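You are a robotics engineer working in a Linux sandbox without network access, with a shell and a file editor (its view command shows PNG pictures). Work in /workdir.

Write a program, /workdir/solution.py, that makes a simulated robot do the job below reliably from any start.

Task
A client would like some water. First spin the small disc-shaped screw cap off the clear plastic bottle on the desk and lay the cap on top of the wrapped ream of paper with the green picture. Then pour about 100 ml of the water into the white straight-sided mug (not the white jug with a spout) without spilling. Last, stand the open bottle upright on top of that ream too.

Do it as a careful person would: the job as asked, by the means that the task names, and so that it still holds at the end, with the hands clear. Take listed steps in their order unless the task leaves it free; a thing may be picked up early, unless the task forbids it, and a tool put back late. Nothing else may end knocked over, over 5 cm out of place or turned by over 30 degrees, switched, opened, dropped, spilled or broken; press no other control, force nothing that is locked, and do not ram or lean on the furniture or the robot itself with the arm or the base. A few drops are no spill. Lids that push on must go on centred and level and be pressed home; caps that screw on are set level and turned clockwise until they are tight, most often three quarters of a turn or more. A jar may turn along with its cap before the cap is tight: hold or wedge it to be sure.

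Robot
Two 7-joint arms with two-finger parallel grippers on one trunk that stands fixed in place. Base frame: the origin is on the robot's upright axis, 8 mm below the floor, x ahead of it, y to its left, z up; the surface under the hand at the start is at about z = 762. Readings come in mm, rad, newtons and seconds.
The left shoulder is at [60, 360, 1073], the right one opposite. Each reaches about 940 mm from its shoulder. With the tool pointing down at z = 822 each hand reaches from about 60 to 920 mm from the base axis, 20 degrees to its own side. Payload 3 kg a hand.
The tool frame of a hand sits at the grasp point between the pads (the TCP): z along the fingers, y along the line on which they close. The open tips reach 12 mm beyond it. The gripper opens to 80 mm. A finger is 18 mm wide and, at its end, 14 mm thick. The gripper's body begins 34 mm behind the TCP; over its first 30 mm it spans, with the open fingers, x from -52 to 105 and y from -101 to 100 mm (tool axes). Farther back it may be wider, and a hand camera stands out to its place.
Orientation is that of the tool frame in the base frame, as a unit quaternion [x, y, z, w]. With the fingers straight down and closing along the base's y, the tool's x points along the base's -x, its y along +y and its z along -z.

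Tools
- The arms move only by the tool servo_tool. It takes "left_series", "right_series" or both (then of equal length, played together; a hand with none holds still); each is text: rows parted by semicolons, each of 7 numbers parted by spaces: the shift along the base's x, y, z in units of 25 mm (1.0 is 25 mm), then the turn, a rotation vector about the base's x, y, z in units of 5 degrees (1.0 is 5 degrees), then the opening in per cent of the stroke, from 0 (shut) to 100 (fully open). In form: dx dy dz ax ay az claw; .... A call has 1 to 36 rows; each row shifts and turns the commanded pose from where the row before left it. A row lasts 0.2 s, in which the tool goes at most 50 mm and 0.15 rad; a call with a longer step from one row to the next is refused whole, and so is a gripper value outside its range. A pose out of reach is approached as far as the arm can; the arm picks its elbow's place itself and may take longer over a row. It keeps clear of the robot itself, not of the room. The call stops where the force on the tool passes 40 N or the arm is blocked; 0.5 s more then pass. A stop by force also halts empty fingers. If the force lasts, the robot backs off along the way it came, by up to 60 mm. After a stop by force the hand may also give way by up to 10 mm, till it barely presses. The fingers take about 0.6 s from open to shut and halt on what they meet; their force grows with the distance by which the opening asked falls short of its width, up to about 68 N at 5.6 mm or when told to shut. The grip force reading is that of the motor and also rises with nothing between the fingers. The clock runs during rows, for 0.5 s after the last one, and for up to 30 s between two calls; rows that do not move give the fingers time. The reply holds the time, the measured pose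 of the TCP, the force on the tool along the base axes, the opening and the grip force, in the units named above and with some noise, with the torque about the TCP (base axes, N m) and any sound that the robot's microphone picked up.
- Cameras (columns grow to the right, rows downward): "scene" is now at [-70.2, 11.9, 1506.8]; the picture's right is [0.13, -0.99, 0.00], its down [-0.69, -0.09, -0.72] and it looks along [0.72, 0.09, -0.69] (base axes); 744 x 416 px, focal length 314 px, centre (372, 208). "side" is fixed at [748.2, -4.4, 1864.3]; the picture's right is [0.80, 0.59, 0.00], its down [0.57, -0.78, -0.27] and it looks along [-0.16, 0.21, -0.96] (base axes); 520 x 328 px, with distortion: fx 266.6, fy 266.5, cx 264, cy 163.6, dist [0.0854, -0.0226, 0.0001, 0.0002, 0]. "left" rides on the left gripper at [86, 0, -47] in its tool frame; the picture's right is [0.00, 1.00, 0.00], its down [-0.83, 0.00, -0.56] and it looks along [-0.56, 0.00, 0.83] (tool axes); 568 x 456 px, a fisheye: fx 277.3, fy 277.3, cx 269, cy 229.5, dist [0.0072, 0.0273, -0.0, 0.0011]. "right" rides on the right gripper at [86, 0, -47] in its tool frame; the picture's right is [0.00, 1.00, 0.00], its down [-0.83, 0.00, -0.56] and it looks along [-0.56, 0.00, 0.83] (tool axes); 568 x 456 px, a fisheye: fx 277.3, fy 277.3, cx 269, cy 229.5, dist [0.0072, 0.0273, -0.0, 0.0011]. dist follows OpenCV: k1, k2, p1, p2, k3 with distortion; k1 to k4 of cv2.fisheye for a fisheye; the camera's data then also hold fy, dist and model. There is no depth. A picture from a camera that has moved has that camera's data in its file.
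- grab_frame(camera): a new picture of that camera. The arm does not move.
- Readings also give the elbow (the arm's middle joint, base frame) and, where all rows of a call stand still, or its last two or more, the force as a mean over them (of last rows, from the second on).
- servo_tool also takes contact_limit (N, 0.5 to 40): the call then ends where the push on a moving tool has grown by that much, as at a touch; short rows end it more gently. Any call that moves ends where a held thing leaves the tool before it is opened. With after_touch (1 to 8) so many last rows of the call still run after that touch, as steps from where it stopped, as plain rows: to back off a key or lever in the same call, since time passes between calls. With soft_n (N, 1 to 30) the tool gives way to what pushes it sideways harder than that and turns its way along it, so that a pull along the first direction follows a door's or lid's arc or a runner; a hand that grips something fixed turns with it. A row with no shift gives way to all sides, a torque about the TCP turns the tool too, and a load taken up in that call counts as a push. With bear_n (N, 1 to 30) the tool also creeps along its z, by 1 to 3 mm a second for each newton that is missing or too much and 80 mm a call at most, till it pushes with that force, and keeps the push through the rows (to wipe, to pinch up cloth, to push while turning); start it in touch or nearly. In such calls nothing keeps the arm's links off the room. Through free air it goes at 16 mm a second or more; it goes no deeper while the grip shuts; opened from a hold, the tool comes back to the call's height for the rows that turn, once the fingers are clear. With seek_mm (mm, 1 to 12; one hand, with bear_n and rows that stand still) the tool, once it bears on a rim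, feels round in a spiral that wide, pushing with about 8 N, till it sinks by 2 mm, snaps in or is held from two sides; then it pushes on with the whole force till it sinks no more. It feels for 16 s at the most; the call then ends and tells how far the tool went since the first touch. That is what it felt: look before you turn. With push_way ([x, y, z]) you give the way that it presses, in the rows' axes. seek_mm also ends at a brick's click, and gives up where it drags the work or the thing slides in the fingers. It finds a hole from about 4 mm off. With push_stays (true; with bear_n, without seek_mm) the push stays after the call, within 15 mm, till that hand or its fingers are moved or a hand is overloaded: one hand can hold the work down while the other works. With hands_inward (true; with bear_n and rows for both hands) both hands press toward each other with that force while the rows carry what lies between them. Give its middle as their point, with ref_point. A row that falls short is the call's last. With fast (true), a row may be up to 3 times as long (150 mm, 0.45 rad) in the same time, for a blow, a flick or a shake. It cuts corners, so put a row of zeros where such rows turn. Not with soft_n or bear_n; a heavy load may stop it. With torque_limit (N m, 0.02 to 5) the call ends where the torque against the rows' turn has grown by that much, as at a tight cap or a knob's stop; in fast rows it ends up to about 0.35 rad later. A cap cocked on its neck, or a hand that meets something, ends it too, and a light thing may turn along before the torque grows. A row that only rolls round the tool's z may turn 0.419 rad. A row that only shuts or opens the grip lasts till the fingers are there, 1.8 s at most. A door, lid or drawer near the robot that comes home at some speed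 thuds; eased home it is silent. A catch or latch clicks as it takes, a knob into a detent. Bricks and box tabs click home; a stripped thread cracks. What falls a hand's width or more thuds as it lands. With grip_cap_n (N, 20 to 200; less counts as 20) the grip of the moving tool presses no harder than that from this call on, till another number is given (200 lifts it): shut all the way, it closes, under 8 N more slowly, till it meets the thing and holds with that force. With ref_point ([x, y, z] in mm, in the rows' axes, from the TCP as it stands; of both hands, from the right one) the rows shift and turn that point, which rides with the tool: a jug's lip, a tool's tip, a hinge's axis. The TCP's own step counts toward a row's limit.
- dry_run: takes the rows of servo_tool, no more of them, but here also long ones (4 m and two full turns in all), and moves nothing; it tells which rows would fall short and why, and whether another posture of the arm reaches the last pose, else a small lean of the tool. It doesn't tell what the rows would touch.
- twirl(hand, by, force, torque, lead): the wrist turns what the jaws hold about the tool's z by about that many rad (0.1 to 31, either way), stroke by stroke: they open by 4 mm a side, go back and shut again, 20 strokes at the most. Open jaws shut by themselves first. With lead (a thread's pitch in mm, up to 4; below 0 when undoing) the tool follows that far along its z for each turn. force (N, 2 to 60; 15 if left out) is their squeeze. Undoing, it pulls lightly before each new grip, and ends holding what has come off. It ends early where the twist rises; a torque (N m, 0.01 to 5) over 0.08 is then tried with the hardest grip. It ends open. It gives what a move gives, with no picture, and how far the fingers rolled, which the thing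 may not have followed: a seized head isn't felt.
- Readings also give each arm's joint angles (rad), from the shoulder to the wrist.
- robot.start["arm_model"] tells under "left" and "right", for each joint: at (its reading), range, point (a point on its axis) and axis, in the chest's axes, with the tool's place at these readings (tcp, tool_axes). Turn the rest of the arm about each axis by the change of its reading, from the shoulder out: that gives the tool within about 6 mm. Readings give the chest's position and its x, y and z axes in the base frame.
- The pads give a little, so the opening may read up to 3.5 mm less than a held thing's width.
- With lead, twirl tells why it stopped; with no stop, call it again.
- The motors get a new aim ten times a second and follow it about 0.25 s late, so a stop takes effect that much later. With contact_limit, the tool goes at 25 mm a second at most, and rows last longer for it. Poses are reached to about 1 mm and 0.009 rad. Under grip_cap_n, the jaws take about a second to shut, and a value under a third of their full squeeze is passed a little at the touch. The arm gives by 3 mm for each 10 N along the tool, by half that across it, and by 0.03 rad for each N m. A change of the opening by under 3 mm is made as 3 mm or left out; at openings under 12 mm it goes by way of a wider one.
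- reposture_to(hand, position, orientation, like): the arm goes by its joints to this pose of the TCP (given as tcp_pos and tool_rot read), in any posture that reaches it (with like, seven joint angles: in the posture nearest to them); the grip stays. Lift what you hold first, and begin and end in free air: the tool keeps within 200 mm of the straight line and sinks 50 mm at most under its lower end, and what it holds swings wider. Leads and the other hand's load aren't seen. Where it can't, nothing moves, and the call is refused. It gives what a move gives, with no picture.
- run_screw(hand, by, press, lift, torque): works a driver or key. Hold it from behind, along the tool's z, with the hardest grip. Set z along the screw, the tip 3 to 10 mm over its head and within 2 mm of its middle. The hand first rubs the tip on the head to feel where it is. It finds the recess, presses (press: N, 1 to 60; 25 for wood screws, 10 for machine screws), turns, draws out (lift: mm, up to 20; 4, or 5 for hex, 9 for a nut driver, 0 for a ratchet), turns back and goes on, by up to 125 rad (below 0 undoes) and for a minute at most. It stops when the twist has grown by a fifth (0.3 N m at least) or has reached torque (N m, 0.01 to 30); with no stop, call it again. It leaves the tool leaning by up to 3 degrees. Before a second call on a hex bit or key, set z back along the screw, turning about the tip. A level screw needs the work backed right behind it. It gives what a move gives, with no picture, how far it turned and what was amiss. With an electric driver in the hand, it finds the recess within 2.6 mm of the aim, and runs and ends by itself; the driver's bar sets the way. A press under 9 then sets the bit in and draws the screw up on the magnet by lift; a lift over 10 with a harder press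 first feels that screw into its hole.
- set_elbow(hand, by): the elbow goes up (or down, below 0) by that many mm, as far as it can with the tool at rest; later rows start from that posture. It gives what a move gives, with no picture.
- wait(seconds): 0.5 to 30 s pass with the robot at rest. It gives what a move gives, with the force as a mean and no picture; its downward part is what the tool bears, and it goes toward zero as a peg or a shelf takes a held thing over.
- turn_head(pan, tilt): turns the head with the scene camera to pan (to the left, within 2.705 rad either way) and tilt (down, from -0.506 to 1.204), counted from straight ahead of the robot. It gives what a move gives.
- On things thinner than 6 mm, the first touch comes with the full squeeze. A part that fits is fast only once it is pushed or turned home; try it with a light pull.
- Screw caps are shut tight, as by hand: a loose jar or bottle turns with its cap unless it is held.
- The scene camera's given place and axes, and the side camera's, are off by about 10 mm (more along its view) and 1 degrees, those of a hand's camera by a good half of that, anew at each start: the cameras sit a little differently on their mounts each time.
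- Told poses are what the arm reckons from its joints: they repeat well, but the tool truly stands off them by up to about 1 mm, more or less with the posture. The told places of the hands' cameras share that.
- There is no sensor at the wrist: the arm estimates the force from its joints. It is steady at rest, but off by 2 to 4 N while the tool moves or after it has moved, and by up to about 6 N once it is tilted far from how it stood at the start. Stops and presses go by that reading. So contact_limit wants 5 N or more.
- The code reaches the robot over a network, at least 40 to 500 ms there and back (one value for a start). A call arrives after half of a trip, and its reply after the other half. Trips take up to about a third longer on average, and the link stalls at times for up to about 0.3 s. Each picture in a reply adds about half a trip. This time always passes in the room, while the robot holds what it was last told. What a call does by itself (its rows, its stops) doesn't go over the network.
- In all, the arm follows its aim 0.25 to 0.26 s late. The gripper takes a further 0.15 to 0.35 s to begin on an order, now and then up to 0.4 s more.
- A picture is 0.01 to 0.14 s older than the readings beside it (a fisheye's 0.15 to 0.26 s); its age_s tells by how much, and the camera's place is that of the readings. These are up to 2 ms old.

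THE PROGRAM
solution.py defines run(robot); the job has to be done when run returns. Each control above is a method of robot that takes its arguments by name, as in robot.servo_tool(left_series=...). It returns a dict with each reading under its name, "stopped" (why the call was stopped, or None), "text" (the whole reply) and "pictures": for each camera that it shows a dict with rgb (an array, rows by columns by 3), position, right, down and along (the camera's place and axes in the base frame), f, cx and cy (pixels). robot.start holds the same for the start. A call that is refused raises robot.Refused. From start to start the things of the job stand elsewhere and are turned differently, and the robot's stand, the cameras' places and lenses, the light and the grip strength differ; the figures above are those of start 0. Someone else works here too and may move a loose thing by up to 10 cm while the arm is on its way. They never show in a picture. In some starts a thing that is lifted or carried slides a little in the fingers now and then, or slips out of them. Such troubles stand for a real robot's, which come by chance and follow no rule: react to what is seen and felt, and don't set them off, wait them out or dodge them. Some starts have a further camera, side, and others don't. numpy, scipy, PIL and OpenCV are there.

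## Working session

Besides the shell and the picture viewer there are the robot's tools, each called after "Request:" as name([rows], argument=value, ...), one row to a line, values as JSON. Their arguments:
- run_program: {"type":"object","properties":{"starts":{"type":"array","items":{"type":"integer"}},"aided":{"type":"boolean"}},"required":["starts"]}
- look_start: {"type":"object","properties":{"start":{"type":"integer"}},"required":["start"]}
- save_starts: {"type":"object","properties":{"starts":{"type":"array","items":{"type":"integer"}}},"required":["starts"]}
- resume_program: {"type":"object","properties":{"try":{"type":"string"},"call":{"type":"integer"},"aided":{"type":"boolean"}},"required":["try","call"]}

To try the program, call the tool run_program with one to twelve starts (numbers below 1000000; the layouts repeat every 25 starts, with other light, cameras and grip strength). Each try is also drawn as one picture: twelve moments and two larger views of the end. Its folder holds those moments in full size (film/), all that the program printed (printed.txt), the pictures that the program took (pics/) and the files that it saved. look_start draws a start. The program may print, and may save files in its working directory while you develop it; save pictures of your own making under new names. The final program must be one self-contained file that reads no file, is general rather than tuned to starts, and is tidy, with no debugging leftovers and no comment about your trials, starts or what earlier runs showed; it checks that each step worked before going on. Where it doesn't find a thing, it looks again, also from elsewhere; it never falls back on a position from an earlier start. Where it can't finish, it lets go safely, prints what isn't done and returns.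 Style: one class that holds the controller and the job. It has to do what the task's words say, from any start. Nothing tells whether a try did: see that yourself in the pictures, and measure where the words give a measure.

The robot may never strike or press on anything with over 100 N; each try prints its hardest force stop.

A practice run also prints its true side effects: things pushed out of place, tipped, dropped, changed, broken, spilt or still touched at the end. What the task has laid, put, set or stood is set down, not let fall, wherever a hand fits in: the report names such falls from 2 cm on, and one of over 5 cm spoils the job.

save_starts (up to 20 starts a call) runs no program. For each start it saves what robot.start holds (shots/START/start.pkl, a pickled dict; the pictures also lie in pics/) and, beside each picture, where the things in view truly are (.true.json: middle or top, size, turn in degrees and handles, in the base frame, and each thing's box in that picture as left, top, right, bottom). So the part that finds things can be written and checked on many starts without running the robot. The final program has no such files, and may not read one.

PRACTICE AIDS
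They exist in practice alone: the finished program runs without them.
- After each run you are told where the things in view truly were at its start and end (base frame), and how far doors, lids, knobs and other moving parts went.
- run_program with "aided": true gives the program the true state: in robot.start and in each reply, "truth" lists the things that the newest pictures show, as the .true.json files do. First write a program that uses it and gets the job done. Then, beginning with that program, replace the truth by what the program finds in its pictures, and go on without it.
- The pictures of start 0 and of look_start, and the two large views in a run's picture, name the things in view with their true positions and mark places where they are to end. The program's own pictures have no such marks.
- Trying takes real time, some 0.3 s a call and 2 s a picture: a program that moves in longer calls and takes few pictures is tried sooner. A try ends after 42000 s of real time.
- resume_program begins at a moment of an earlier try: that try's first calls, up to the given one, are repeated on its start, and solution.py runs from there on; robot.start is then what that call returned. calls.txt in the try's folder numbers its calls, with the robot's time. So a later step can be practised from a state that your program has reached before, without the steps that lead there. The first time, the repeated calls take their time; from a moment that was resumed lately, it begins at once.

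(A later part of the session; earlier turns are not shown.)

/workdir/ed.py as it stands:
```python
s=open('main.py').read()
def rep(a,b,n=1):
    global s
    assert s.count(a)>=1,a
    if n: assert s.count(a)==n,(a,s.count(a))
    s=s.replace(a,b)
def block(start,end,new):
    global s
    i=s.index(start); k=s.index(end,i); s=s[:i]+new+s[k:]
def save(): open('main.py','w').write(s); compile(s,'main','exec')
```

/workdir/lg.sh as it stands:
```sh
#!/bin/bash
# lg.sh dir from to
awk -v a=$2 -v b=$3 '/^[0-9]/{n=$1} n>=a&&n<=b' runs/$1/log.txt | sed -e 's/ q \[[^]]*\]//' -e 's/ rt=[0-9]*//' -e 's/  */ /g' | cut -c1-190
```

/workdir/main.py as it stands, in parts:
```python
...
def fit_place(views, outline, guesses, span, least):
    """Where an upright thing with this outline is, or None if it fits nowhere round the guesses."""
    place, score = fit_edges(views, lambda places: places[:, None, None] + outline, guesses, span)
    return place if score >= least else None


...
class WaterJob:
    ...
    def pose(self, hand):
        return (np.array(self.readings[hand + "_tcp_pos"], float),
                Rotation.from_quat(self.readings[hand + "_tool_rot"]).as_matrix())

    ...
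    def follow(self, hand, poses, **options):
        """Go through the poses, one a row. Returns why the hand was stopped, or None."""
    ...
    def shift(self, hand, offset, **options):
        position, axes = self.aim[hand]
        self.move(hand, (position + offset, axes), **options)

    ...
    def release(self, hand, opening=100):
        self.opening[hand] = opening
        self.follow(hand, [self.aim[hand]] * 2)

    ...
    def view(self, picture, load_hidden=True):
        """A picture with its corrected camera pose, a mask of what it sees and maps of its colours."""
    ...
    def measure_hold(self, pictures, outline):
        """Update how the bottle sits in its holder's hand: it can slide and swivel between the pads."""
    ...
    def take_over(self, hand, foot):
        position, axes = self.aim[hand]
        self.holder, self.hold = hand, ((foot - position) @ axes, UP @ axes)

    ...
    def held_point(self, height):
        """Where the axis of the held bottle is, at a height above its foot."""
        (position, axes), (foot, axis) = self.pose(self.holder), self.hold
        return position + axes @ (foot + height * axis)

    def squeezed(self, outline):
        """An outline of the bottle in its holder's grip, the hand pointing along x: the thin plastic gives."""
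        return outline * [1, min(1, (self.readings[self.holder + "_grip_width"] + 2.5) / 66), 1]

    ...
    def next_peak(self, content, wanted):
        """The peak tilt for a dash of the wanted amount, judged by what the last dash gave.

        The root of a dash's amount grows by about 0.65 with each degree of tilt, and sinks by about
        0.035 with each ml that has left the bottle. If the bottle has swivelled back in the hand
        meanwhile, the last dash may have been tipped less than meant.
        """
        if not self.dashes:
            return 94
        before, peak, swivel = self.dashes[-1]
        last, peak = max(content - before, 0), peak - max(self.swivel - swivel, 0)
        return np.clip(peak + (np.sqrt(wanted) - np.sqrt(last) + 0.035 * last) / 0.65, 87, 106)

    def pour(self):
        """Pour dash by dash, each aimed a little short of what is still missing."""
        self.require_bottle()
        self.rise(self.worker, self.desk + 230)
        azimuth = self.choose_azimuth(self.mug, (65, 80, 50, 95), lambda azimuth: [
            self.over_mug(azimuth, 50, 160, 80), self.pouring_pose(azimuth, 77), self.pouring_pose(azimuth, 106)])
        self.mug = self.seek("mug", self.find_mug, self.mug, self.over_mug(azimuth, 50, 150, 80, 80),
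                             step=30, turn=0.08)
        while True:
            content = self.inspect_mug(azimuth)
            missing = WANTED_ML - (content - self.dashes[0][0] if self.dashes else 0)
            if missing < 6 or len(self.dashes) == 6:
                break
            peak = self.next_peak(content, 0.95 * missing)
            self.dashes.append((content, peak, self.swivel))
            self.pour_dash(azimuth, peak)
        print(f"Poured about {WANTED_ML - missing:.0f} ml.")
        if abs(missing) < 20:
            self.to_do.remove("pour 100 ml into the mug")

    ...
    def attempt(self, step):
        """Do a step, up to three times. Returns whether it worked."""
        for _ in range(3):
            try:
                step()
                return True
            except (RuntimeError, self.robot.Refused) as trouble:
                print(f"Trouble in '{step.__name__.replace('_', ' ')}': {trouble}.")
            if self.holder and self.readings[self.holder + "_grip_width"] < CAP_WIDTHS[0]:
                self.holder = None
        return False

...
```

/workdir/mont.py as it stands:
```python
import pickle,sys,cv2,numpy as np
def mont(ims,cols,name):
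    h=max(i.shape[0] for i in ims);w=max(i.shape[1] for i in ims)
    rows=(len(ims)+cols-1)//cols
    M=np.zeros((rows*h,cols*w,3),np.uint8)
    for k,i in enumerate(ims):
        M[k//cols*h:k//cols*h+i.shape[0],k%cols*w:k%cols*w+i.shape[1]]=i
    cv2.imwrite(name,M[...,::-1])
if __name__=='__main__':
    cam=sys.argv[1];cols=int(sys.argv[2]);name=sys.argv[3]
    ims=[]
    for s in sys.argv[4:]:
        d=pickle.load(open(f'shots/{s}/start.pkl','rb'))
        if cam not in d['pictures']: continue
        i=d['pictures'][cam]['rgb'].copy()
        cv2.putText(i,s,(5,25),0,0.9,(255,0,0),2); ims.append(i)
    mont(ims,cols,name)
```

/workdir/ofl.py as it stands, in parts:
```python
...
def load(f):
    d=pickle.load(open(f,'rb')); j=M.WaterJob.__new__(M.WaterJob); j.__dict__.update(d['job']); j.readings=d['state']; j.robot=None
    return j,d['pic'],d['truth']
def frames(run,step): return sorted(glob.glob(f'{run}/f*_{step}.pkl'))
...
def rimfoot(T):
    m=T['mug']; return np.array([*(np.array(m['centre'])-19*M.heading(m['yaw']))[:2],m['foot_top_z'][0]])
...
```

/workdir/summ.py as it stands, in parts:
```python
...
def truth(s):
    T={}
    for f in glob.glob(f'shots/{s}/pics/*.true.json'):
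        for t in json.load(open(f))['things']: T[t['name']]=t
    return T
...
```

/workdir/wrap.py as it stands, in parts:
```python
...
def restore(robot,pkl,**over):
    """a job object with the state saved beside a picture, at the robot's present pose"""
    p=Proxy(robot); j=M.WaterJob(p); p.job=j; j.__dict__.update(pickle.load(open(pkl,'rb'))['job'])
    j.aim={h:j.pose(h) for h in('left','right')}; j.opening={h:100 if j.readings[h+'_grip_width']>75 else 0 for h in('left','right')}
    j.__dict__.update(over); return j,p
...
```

View /workdir/v/a.png

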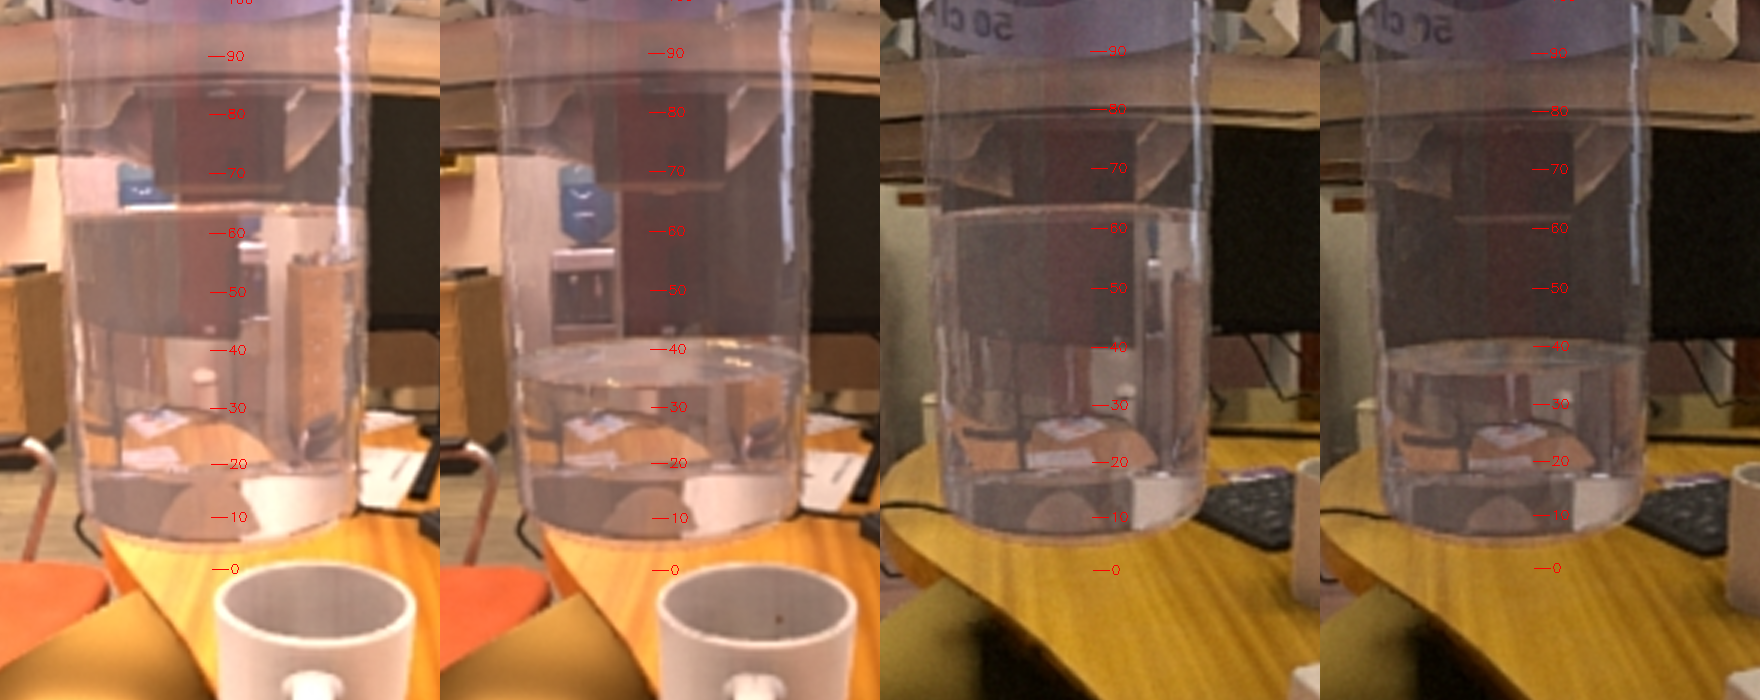

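```bash
cd /workdir && cat > solution.py <<'E'
import sys; sys.path.insert(0,'/workdir')
import wrap, main as M, numpy as np
def run(robot):
    j,p=wrap.restore(robot,'/workdir/runs/026_start4/f012_left_laycap.pkl')
    fe=M.fit_edges
    def fit(*a):
        x,sc=fe(*a); print('fit',x,round(sc,2),p.truth['lid']['centre'],p.truth['lid']['tilt']); return x,sc
    M.fit_edges=fit
    j.release('left',60); j.opening['left']=0; j.follow('left',[j.aim['left']]*5)
    print(j.attempt(j.lay_cap),j.to_do)
E
```

```text
(no output)
```

Request:
resume_program(try="026_start4", call=47, aided=true)

```text
start 4: the program ran to its end; ended at 231 s after 35 calls; force stops 0; side effects: water bottle is still touched; picture: runs/027_start4/film.png
truly, at the start (base frame, mm): water bottle middle [671.0, 381.0, 855.0], turned -126.0 degrees; paper ream middle [849.0, 71.0, 782.0], turned -88.0 degrees; mug middle [638.0, 199.0, 803.0], turned -86.0 degrees; lid middle [671.0, 381.0, 951.0], turned -126.0 degrees; computer monitor power key middle [520.0, 696.0, 906.0], slid to -0.0 (shut 0.0, open 2.0)
truly, at the end (base frame, mm): water bottle middle [451.0, -328.0, 984.0], turned -153.0 degrees; paper ream middle [849.0, 71.0, 782.0], turned -88.0 degrees; mug middle [638.0, 199.0, 803.0], turned -86.0 degrees; lid middle [796.0, 161.0, 814.0], turned -106.0 degrees; milk jug middle [1031.0, 48.0, 806.0], turned 94.0 degrees; paper napkin middle [657.0, -317.0, 758.0], its own corners [[563.0, -245.0, 750.0], [554.0, -371.0, 752.0], [753.0, -384.0, 756.0], [761.0, -269.0, 758.0]], 97% lying open; fee adding machine one key middle [1063.0, 373.0, 779.0], slid to -0.0 (shut 0.0, open 2.0); fee adding machine four key middle [1083.0, 371.0, 779.0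], slid to -0.0 (shut 0.0, open 2.0); fee adding machine two key middle [1065.0, 394.0, 779.0], slid to -0.0 (shut 0.0, open 2.0); fee adding machine five key middle [1084.0, 392.0, 779.0], slid to -0.0 (shut 0.0, open 2.0); fee adding machine seven key middle [1102.0, 370.0, 779.0], slid to -0.0 (shut 0.0, open 2.0); fee adding machine three key middle [1066.0, 415.0, 779.0], slid to -0.0 (shut 0.0, open 2.0); fee adding machine middle [1070.0, 411.0, 766.0], turned 86.0 degrees; fee adding machine eight key middle [1103.0, 391.0, 779.0], slid to -0.0 (shut 0.0, open 2.0); fee adding machine six key middle [1086.0, 413.0, 779.0], slid to -0.0 (shut 0.0, open 2.0); fee adding machine clear key middle [1121.0, 368.0, 779.0], slid to -0.0 (shut 0.0, open 2.0)
truly, parts that move: computer monitor power key slides from 0 (shut) to 2 (open) mm: -0 at the start, -0 to -0 on the way, -0 at the end; fee adding machine one key slides from 0 (shut) to 2 (open) mm: -0 at the start, -0 to -0 on the way, -0 at the end; fee adding machine two key slides from 0 (shut) to 2 (open) mm: -0 at the start, -0 to -0 on the way, -0 at the end; fee adding machine three key slides from 0 (shut) to 2 (open) mm: -0 at the start, -0 to -0 on the way, -0 at the end; fee adding machine reset key slides from 0 (shut) to 2 (open) mm: -0 at the start, -0 to -0 on the way, -0 at the end; fee adding machine four key slides from 0 (shut) to 2 (open) mm: -0 at the start, -0 to -0 on the way, -0 at the end; fee adding machine five key slides from 0 (shut) to 2 (open) mm: -0 at the start, -0 to -0 on the way, -0 at the end; notary seal press lever turns from 0 (shut) to 52 (open) degrees: -0 at the start, -0 to -0 on the way, -0 at the end
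fit [542.52   1.59 754.66] 0.8 [539.0, -1.0, 756.0] 0
fit [538.47   0.44 754.05] 0.9 [539.0, -1.0, 756.0] 0
fit [795.84 161.8  808.75] 0.49 [796.0, 161.0, 814.0] 0
True ['pour 100 ml into the mug', 'stand the bottle on the ream']
```

```bash
cd /workdir && for d in runs/01[78]_* runs/026_*; do echo -n "${d:5}: "; grep -h "mug_content\|pour_dash" $d/log.txt | awk '/content/{if(p)printf "%.0f  ",$2-p; p=$2} /dash/{printf "%.1f>",$3}'; echo; done | grep '>'
```

```text
017_start15: 95.0>74  92.4>17  92.4>12  
017_start19: 95.0>65  94.5>30  
017_start2: 95.0>39  101.1>73  
017_start21: 95.0>70  93.4>24  
017_start22: 95.0>57  96.5>50  
017_start25: 95.0>72  92.9>20  92.5>14  
017_start3: 95.0>44  99.8>67  
017_start6: 95.0>59  96.0>38  
017_start8: 95.0>60  95.8>29  94.8>21  
018_start0: 94.0>38  98.5>60  
018_start12: 94.0>33  99.2>62  
018_start13: 94.0>50  96.4>49  
018_start14: 94.0>18  102.0>136  
018_start20: 94.0>34  99.0>68  
018_start25: 94.0>60  94.8>38  
018_start4: 94.0>50  96.4>50  
018_start5: 94.0>37  98.5>59  
018_start7: 94.0>43  97.6>57  
018_start9: 94.0>35  98.9>62  
026_start10: 94.0>77  91.8>16  90.6>6  
026_start108: 94.0>63  94.3>34  
026_start11: 94.0>64  93.6>35  
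026_start14: 94.0>61  94.6>40  
026_start4: 94.0>47  96.6>56  
026_start50: 94.0>65  90.5>10  91.2>8  93.2>18  
026_start52: 94.0>44  97.3>53  
026_start54: 94.0>55  95.6>40  
026_start59: 94.0>54  95.7>42  
026_start61: 94.0>65  91.2>16  90.2>4  93.4>18  
026_start63: 94.0>38  98.3>58  
026_start83: 94.0>42  95.0>32  95.8>23  
```

```bash
cd /workdir && sed -n '/^    # Pictures/,/def features/p' main.py; awk 'length>120' main.py; python3 -m pyflakes main.py 2>&1 | head
```

```text
    # Pictures

    def picture(self, camera):
        return self.note(self.robot.grab_frame(camera=camera))["pictures"][camera]

    def picture_from(self, *stations, **options):
        """A picture of the worker's camera, after going through the stations."""
        self.move(self.worker, *stations, **options)
        return self.picture(self.worker)

    @staticmethod
    def paper_white(pictures):
        pixels = np.vstack([cv2.blur(picture["rgb"], (3, 3))[:400].reshape(-1, 3) for picture in pictures])
        pixels = pixels[pixels.max(1) < 248]
        return np.median(pixels[pixels.min(1) >= np.percentile(pixels.min(1), 97)], axis=0)

    def view(self, picture, load_hidden=True):
        """A picture with its corrected camera pose, a mask of what it sees and maps of its colours."""
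        axes = np.column_stack([picture["right"], picture["down"], picture["along"]])
        logs = np.log(cv2.GaussianBlur(picture["rgb"], (0, 0), 0.8) / self.white + 0.04)
        light, red, blue = logs[..., 1], logs[..., 0] - logs[..., 1], logs[..., 2] - logs[..., 1]
        seen = np.ones(light.shape)
        if picture.get("model") == "fisheye":
            seen = cv2.circle(0 * seen, (int(picture["cx"]), int(picture["cy"])), 318, 1, -1)
            seen[405:] = seen[290:, 30:190] = seen[290:, 355:530] = 0
            if self.opening[self.worker] == 0:
                seen[280 if self.grips(self.worker, CAP_WIDTHS) else 225:405, 150:395] = not load_hidden
        grey = ramp(np.hypot(red, 0.6 * blue), 0.25, 0.12)
        maps = {"seen": 1, "grey": grey, "white": grey * ramp(light, -0.7, -0.3),
                "violet": ramp(blue, 0.12, 0.35) * ramp(abs(red - 0.05), 0.3, 0.18),
                "green": ramp(red, -0.02, -0.1) * ramp(blue, -0.15, -0.35) * ramp(light, -1.3, -0.9)}
        return {**picture, **{name: (share * seen).astype(np.float32) for name, share in maps.items()},
                "eye": picture["position"] + axes @ self.camera_error[:3],
                "axes": axes @ rotation(self.camera_error[3:]), "edges": {}}

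    def look(self, *stations, **options):
        return self.view(self.picture_from(*stations, **options))

    def seek(self, name, find, near, pose, **options):
        """Look for a thing round its last place: in two views about a pose and, failing that, from elsewhere."""
        position, axes = pose
        views = []
        for offset in ((-40, 0, 60), (0, 0, 0), (-20, -70, 60), (-90, -20, 90), (0, -140, 90)):
            viewpoint = position + self.sided(*offset), axes
            if self.reaches(self.worker, [viewpoint]):
                views.append(self.look(viewpoint, **options))
                found = find(views[-2:], near) if len(views) > 1 else None
                if found is not None:
                    return found
        raise RuntimeError(f"the {name} was not found")

    def features(self, view):
python3.13: No module named pyflakes
```

```bash
cd /workdir && cat > clr.py <<'E'
from ofl import *
import sys
for run in sorted(glob.glob(sys.argv[1])):
    out=run[5:]
    for f in frames(run,'pour')[2:4]:
        j,p,T=load(f); j.measure_hold([p],j.squeezed(M.OPEN_BOTTLE)); mug=M.fit_place([j.view(p)],M.MUG_RIM,j.mug,(12,12,6),0)
        out+=f"  mug{mug-rimfoot(T)} bot{j.held_point(99)-T['water bottle']['centre']} tilt {np.degrees(np.arccos((j.pose(j.holder)[1]@j.hold[1])[2]))-T['water bottle']['tilt']:.1f}"
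    print(out)
E
python3 clr.py 'runs/026_*'; ./lg.sh 026_start50 88 104 | cut -c1-120
```

```text
026_start10  mug[-0.9  0.2  1.6] bot[-1.5  0.2  0.4] tilt -1.0  mug[-1.2  0.3  2. ] bot[-1.   0.7  1. ] tilt -0.7
026_start108  mug[ 0.5 -1.5  0.1] bot[ 2.   0.5 -0.7] tilt 0.1  mug[ 0.4 -1.4  0.2] bot[ 1.4 -0.1 -0. ] tilt 0.1
026_start11  mug[0.1 0.1 0.4] bot[ 0.  -0.4  0.3] tilt -0.4  mug[0.3 0.1 0.6] bot[-0.3 -1.5  1.2] tilt -0.6
026_start14  mug[-0.7  0.2  0.5] bot[-0.8 -0.2 -2.1] tilt -1.5  mug[-0.6 -0.1  0.6] bot[-0.4  0.5 -1.4] tilt -1.1
026_start4  mug[-1.   0.3  0. ] bot[-1.   0.1 -1.1] tilt -0.1  mug[-0.6  0.4  0.2] bot[-1.5  0.  -1.4] tilt -0.3
026_start50  mug[-1.3 -1.2  0.1] bot[-1.   0.1 -1.6] tilt -0.5  mug[-1.3 -1.3  0. ] bot[-1.8  0.3 -1.3] tilt -0.5
026_start52  mug[-1.1 -0.1 -0.9] bot[-0.6  1.2 -1.5] tilt -0.4  mug[-1.  -0.3 -0.8] bot[-0.2  0.2 -1.7] tilt -0.1
026_start54  mug[0.3 1.  2.8] bot[-0.1  1.1  1.1] tilt -0.6  mug[-0.   0.6  2.7] bot[-0.4  0.8  1. ] tilt -0.8
026_start59  mug[-1.1  0.6 -0.2] bot[-0.6  0.6 -1.8] tilt -0.6  mug[-1.   0.4 -0.2] bot[-1.1  0.5 -1.2] tilt -1.0
026_start61  mug[ 0.   0.6 -0.1] bot[-1.4 -0.8  0. ] tilt 0.1  mug[-0.2  1.  -0. ] bot[-1.  -0.2 -0.7] tilt -0.7
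026_start63  mug[-1.2 -1.2  0.8] bot[ 0.4 -0.9 -0.5] tilt 0.1  mug[-1.  -1.4  0.9] bot[-0.3 -0.7 -1.6] tilt 0.1
026_start83  mug[-0.3 -1.3  0.4] bot[ 1.  -0.4 -1.1] tilt -0.1  mug[-0.1 -1.4  0.5] bot[ 0.9 -0.5 -0.9] tilt -0.5
88 pour t=231.3 l [662. 485.8 876.1] F [-1.1, -0.8, -1.8] w 55.7 33.5 
 pour_dash -61.03963808357215 94
89 pour t=233.1 l [631.7 467.5 904.6] F [-0.6, 1.1, -2.7] w 55.7 33.3 
90 pour t=233.1 pic 21 bottle=[624.0, 482.0, 891.0]/63 lid=[654.0, 49.0, 823.0]/0
 fit measure_hold 0.47 [63.63 1.12 -3.32 0.13] d [-0.09 1.12 -3.65 0.06]
 fit measure_hold 0.47 [63.65 1.12 -3.34 0.14] d [-0.08 1.12 -3.68 0.06]
 fit inspect_mug 0.71 [706.37 404.83 765.01] d [ 0.07 -0.12 -0.12]
 measure_mug_content 182.7
91 pour t=238.0 l [661.3 486. 877.7] F [0.1, -0.4, -2.5] w 55.7 33.5 
92 pour t=241.2 l [661.2 486.3 875.9] F [-0.5, 0.6, -1.6] w 55.7 32.8 
 pour_dash -61.03963808357215 90.51498212374358
93 pour t=243.1 l [631.6 467.6 904.9] F [-0.2, 1.5, -1.5] w 55.7 34.1 
94 pour t=243.1 pic 22 bottle=[624.0, 483.0, 891.0]/64 lid=[654.0, 49.0, 823.0]/0
 fit measure_hold 0.46 [63.12 1.04 -5.49 0.17] d [-0.5 1.04 -2.17 0.04]
 fit measure_hold 0.45 [63.49 0.95 -5.92 0.18] d [-0.14 0.95 -2.6 0.04]
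 fit inspect_mug 0.66 [706.06 405.17 765.33] d [-0.31 0.34 0.31]
 measure_mug_content 192.9
95 pour t=247.6 l [661.1 486.2 878.6] F [-0.3, 0.4, -1.6] w 55.7 33.0 
96 pour t=250.8 l [661. 485.8 876.6] F [0.7, 0.5, -1.0] w 55.7 33.9 
 pour_dash -61.03963808357215 91.1698548528465
97 pour t=252.7 l [630.5 467.7 905.7] F [-0.3, 1.3, -2.3] w 55.7 33.7 
98 pour t=252.7 pic 23 bottle=[623.0, 483.0, 892.0]/67 lid=[654.0, 49.0, 823.0]/0
 fit measure_hold 0.48 [63.32 0.75 -5.35 0.17] d [ 0.2 0.75 0.15 -0. ]
 fit measure_hold 0.48 [63.31 0.76 -5.35 0.17] d [ 0.19 0.76 0.15 -0. ]
 fit inspect_mug 0.69 [706.12 405.29 765.68] d [0.06 0.12 0.35]
 measure_mug_content 201.2
99 pour t=257.0 l [661. 486.4 879.3] F [-0.4, 0.1, -1.8] w 55.7 33.4 
100 pour t=260.3 l [661.1 486.5 877.1] F [0.2, 0.6, -1.7] w 55.7 33.1 
 pour_dash -61.03963808357215 93.18209681628251
101 pour t=262.1 l [630.6 468.7 906.2] F [-0.2, 0.0, -2.4] w 55.7 33.3 
102 pour t=262.1 pic 24 bottle=[622.0, 484.0, 893.0]/67 lid=[654.0, 49.0, 823.0]/0
 fit measure_hold 0.47 [63.2 1.2 -5.47 0.18] d [-0.11 1.2 -0.12 0. ]
 fit measure_hold 0.46 [63.33 1.07 -5.57 0.17] d [ 0.02 1.07 -0.22 -0. ]
 fit inspect_mug 0.63 [705.98 405.07 765.85] d [-0.14 -0.22 0.17]
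 measure_mug_content 219.0
PRINT Poured about 102 ml.
103 stand_bottle t=266.7 l [ 630.7 467.9 1026.5] F [-0.9, 0.8, -2.1] w 55.7 32.8 
104 stand_bottle t=266.7 dry every row is in reach
```

```bash
cd /workdir && python3 - <<'E'
from ed import *
rep('''        return np.clip(peak + (np.sqrt(wanted) - np.sqrt(last) + 0.035 * last) / 0.65, 87, 106)
''','''        steeper = (np.sqrt(wanted) - np.sqrt(last) + 0.035 * last) / 0.65
        return np.clip(peak + min(steeper, 7), 87, 106)
''')
rep("len(self.dashes) == 6","len(self.dashes) == 8")
rep('''up to three times. Returns whether it worked."""
        for _ in range(3):''','''up to four times. Returns whether it worked."""
        for _ in range(4):''')
save()
E
./lg.sh 026_start4 20 27 | cut -c1-110
cat > solution.py <<'E'
import sys; sys.path.insert(0,'/workdir')
import wrap, main as M, numpy as np
def run(robot):
    j,p=wrap.restore(robot,'/workdir/runs/026_start4/f008_left_liftbottle.pkl')
    j.take_over('left',j.bottle)
    j.shift('left',25*M.UP); j.release('left',45); j.shift('left',20*M.UP); j.opening['left']=0; j.follow('left',[j.aim['left']]*5)
    def unscrew_cap(): j.release('left'); raise RuntimeError('forced')
    j.unscrew_cap=unscrew_cap
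    print(j.attempt(j.open_bottle),j.holder)
    print(j.attempt(j.let_go),j.holder)
E
```

```text
20 lift_bottle t=57.2 l [672. 380.5 993.9] F [0.6, 0.8, 0.6] w 80.1 0.0 
21 lift_bottle t=57.2 pic 7 bottle=[671.0, 381.0, 855.0]/0 lid=[671.0, 381.0, 951.0]/0
 fit find_bottle 0.61 [671.87 381.7 756.4 ] d [ 1.5 -1.01 -0.35]
22 lift_bottle t=61.3 l [672.1 382. 954.3] F [0.5, -0.1, 0.3] w 80.1 0.0 
23 lift_bottle t=61.3 pic 8 bottle=[671.0, 381.0, 855.0]/0 lid=[671.0, 381.0, 951.0]/0
 fit lift_bottle 0.51 [672.03 381.75 756.54] d [0.16 0.05 0.14]
24 lift_bottle t=66.4 l [672.1 381.9 954.3] F [0.5, -0.2, 0.5] w 30.6 38.7 
25 lift_bottle t=69.2 l [ 671.9 381.8 1084.4] F [0.9, -1.1, -2.7] w 30.6 38.1 
26 pass_to_helper t=74.7 l [ 540.8 0.5 1084.5] F [-0.2, -0.7, -0.8] w 30.6 38.2 
27 pass_to_helper t=76.1 r [ 449.7 -330.7 951.6] F [3.6, -0.5, 1.3] w 80.1 0.1 
```

Request:
resume_program(try="026_start4", call=24, aided=true)

```text
start 4: the program ran to its end; ended at 186 s after 46 calls; force stops 0; side effects: none; picture: runs/028_start4/film.png
truly, at the start (base frame, mm): water bottle middle [671.0, 381.0, 855.0], turned -126.0 degrees; paper ream middle [849.0, 71.0, 782.0], turned -88.0 degrees; mug middle [638.0, 199.0, 803.0], turned -86.0 degrees; lid middle [671.0, 381.0, 951.0], turned -126.0 degrees; computer monitor power key middle [520.0, 696.0, 906.0], slid to -0.0 (shut 0.0, open 2.0)
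truly, at the end (base frame, mm): water bottle middle [823.0, 53.0, 907.0], turned -135.0 degrees; paper ream middle [849.0, 71.0, 782.0], turned -88.0 degrees; mug middle [638.0, 199.0, 803.0], turned -86.0 degrees; lid middle [823.0, 53.0, 1003.0], turned -135.0 degrees; paper slip middle [851.0, -217.0, 756.0], its own corners [[824.0, -181.0, 756.0], [829.0, -256.0, 756.0], [879.0, -253.0, 756.0], [874.0, -178.0, 756.0]], 100% lying open; milk jug middle [1031.0, 48.0, 806.0], turned 94.0 degrees; ink pad middle [1137.0, -70.0, 762.0], turned 88.0 degrees; paper napkin middle [657.0, -317.0, 758.0], its own corners [[563.0, -245.0, 750.0], [554.0, -371.0, 752.0], [753.0, -384.0, 756.0], [761.0, -269.0, 758.0]], 97% lying open; notary seal press middle [1195.0, 134.0, 846.0], turned 94.0 degrees; notary seal press ram middle [1217.0, 135.0, 832.0], slid to -0.0 (shut 0.0, open 37.0); pen middle [857.0, -465.0, 761.0], turned -92.0 degrees; computer monitor power key middle [520.0, 696.0, 906.0], slid to -0.0 (shut 0.0, open 2.0)
truly, parts that move: computer monitor power key slides from 0 (shut) to 2 (open) mm: -0 at the start, -0 to -0 on the way, -0 at the end; fee adding machine one key slides from 0 (shut) to 2 (open) mm: -0 at the start, -0 to -0 on the way, -0 at the end; fee adding machine two key slides from 0 (shut) to 2 (open) mm: -0 at the start, -0 to -0 on the way, -0 at the end; fee adding machine three key slides from 0 (shut) to 2 (open) mm: -0 at the start, -0 to -0 on the way, -0 at the end; fee adding machine reset key slides from 0 (shut) to 2 (open) mm: -0 at the start, -0 to -0 on the way, -0 at the end; fee adding machine four key slides from 0 (shut) to 2 (open) mm: -0 at the start, -0 to -0 on the way, -0 at the end; fee adding machine five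 key slides from 0 (shut) to 2 (open) mm: -0 at the start, -0 to -0 on the way, -0 at the end; notary seal press lever turns from 0 (shut) to 52 (open) degrees: -0 at the start, -0 to -0 on the way, -0 at the end
Trouble in 'open bottle': the bottle is not seen in the hand.
Trouble in 'open bottle': forced.
Trouble in 'open bottle': forced.
Trouble in 'open bottle': forced.
False right
True None
```

```bash
cd /workdir && cp main.py solution.py && python3 -c "import ast;ast.parse(open('solution.py').read())" && grep -n "import\|open(\|truth" solution.py; python3 - <<'E'
import re
s=open('/workdir/solution.py').read()
for n in set(re.findall(r'def (\w+)',s))|set(re.findall(r'^([A-Z_]+) =',s,re.M)):
    if len(re.findall(r'\b'+n+r'\b',s))<2: print('unused',n)
E
```

```text
9:import itertools
11:import cv2
12:import numpy as np
13:from scipy.optimize import least_squares
14:from scipy.spatial.transform import Rotation
unused __init__
```

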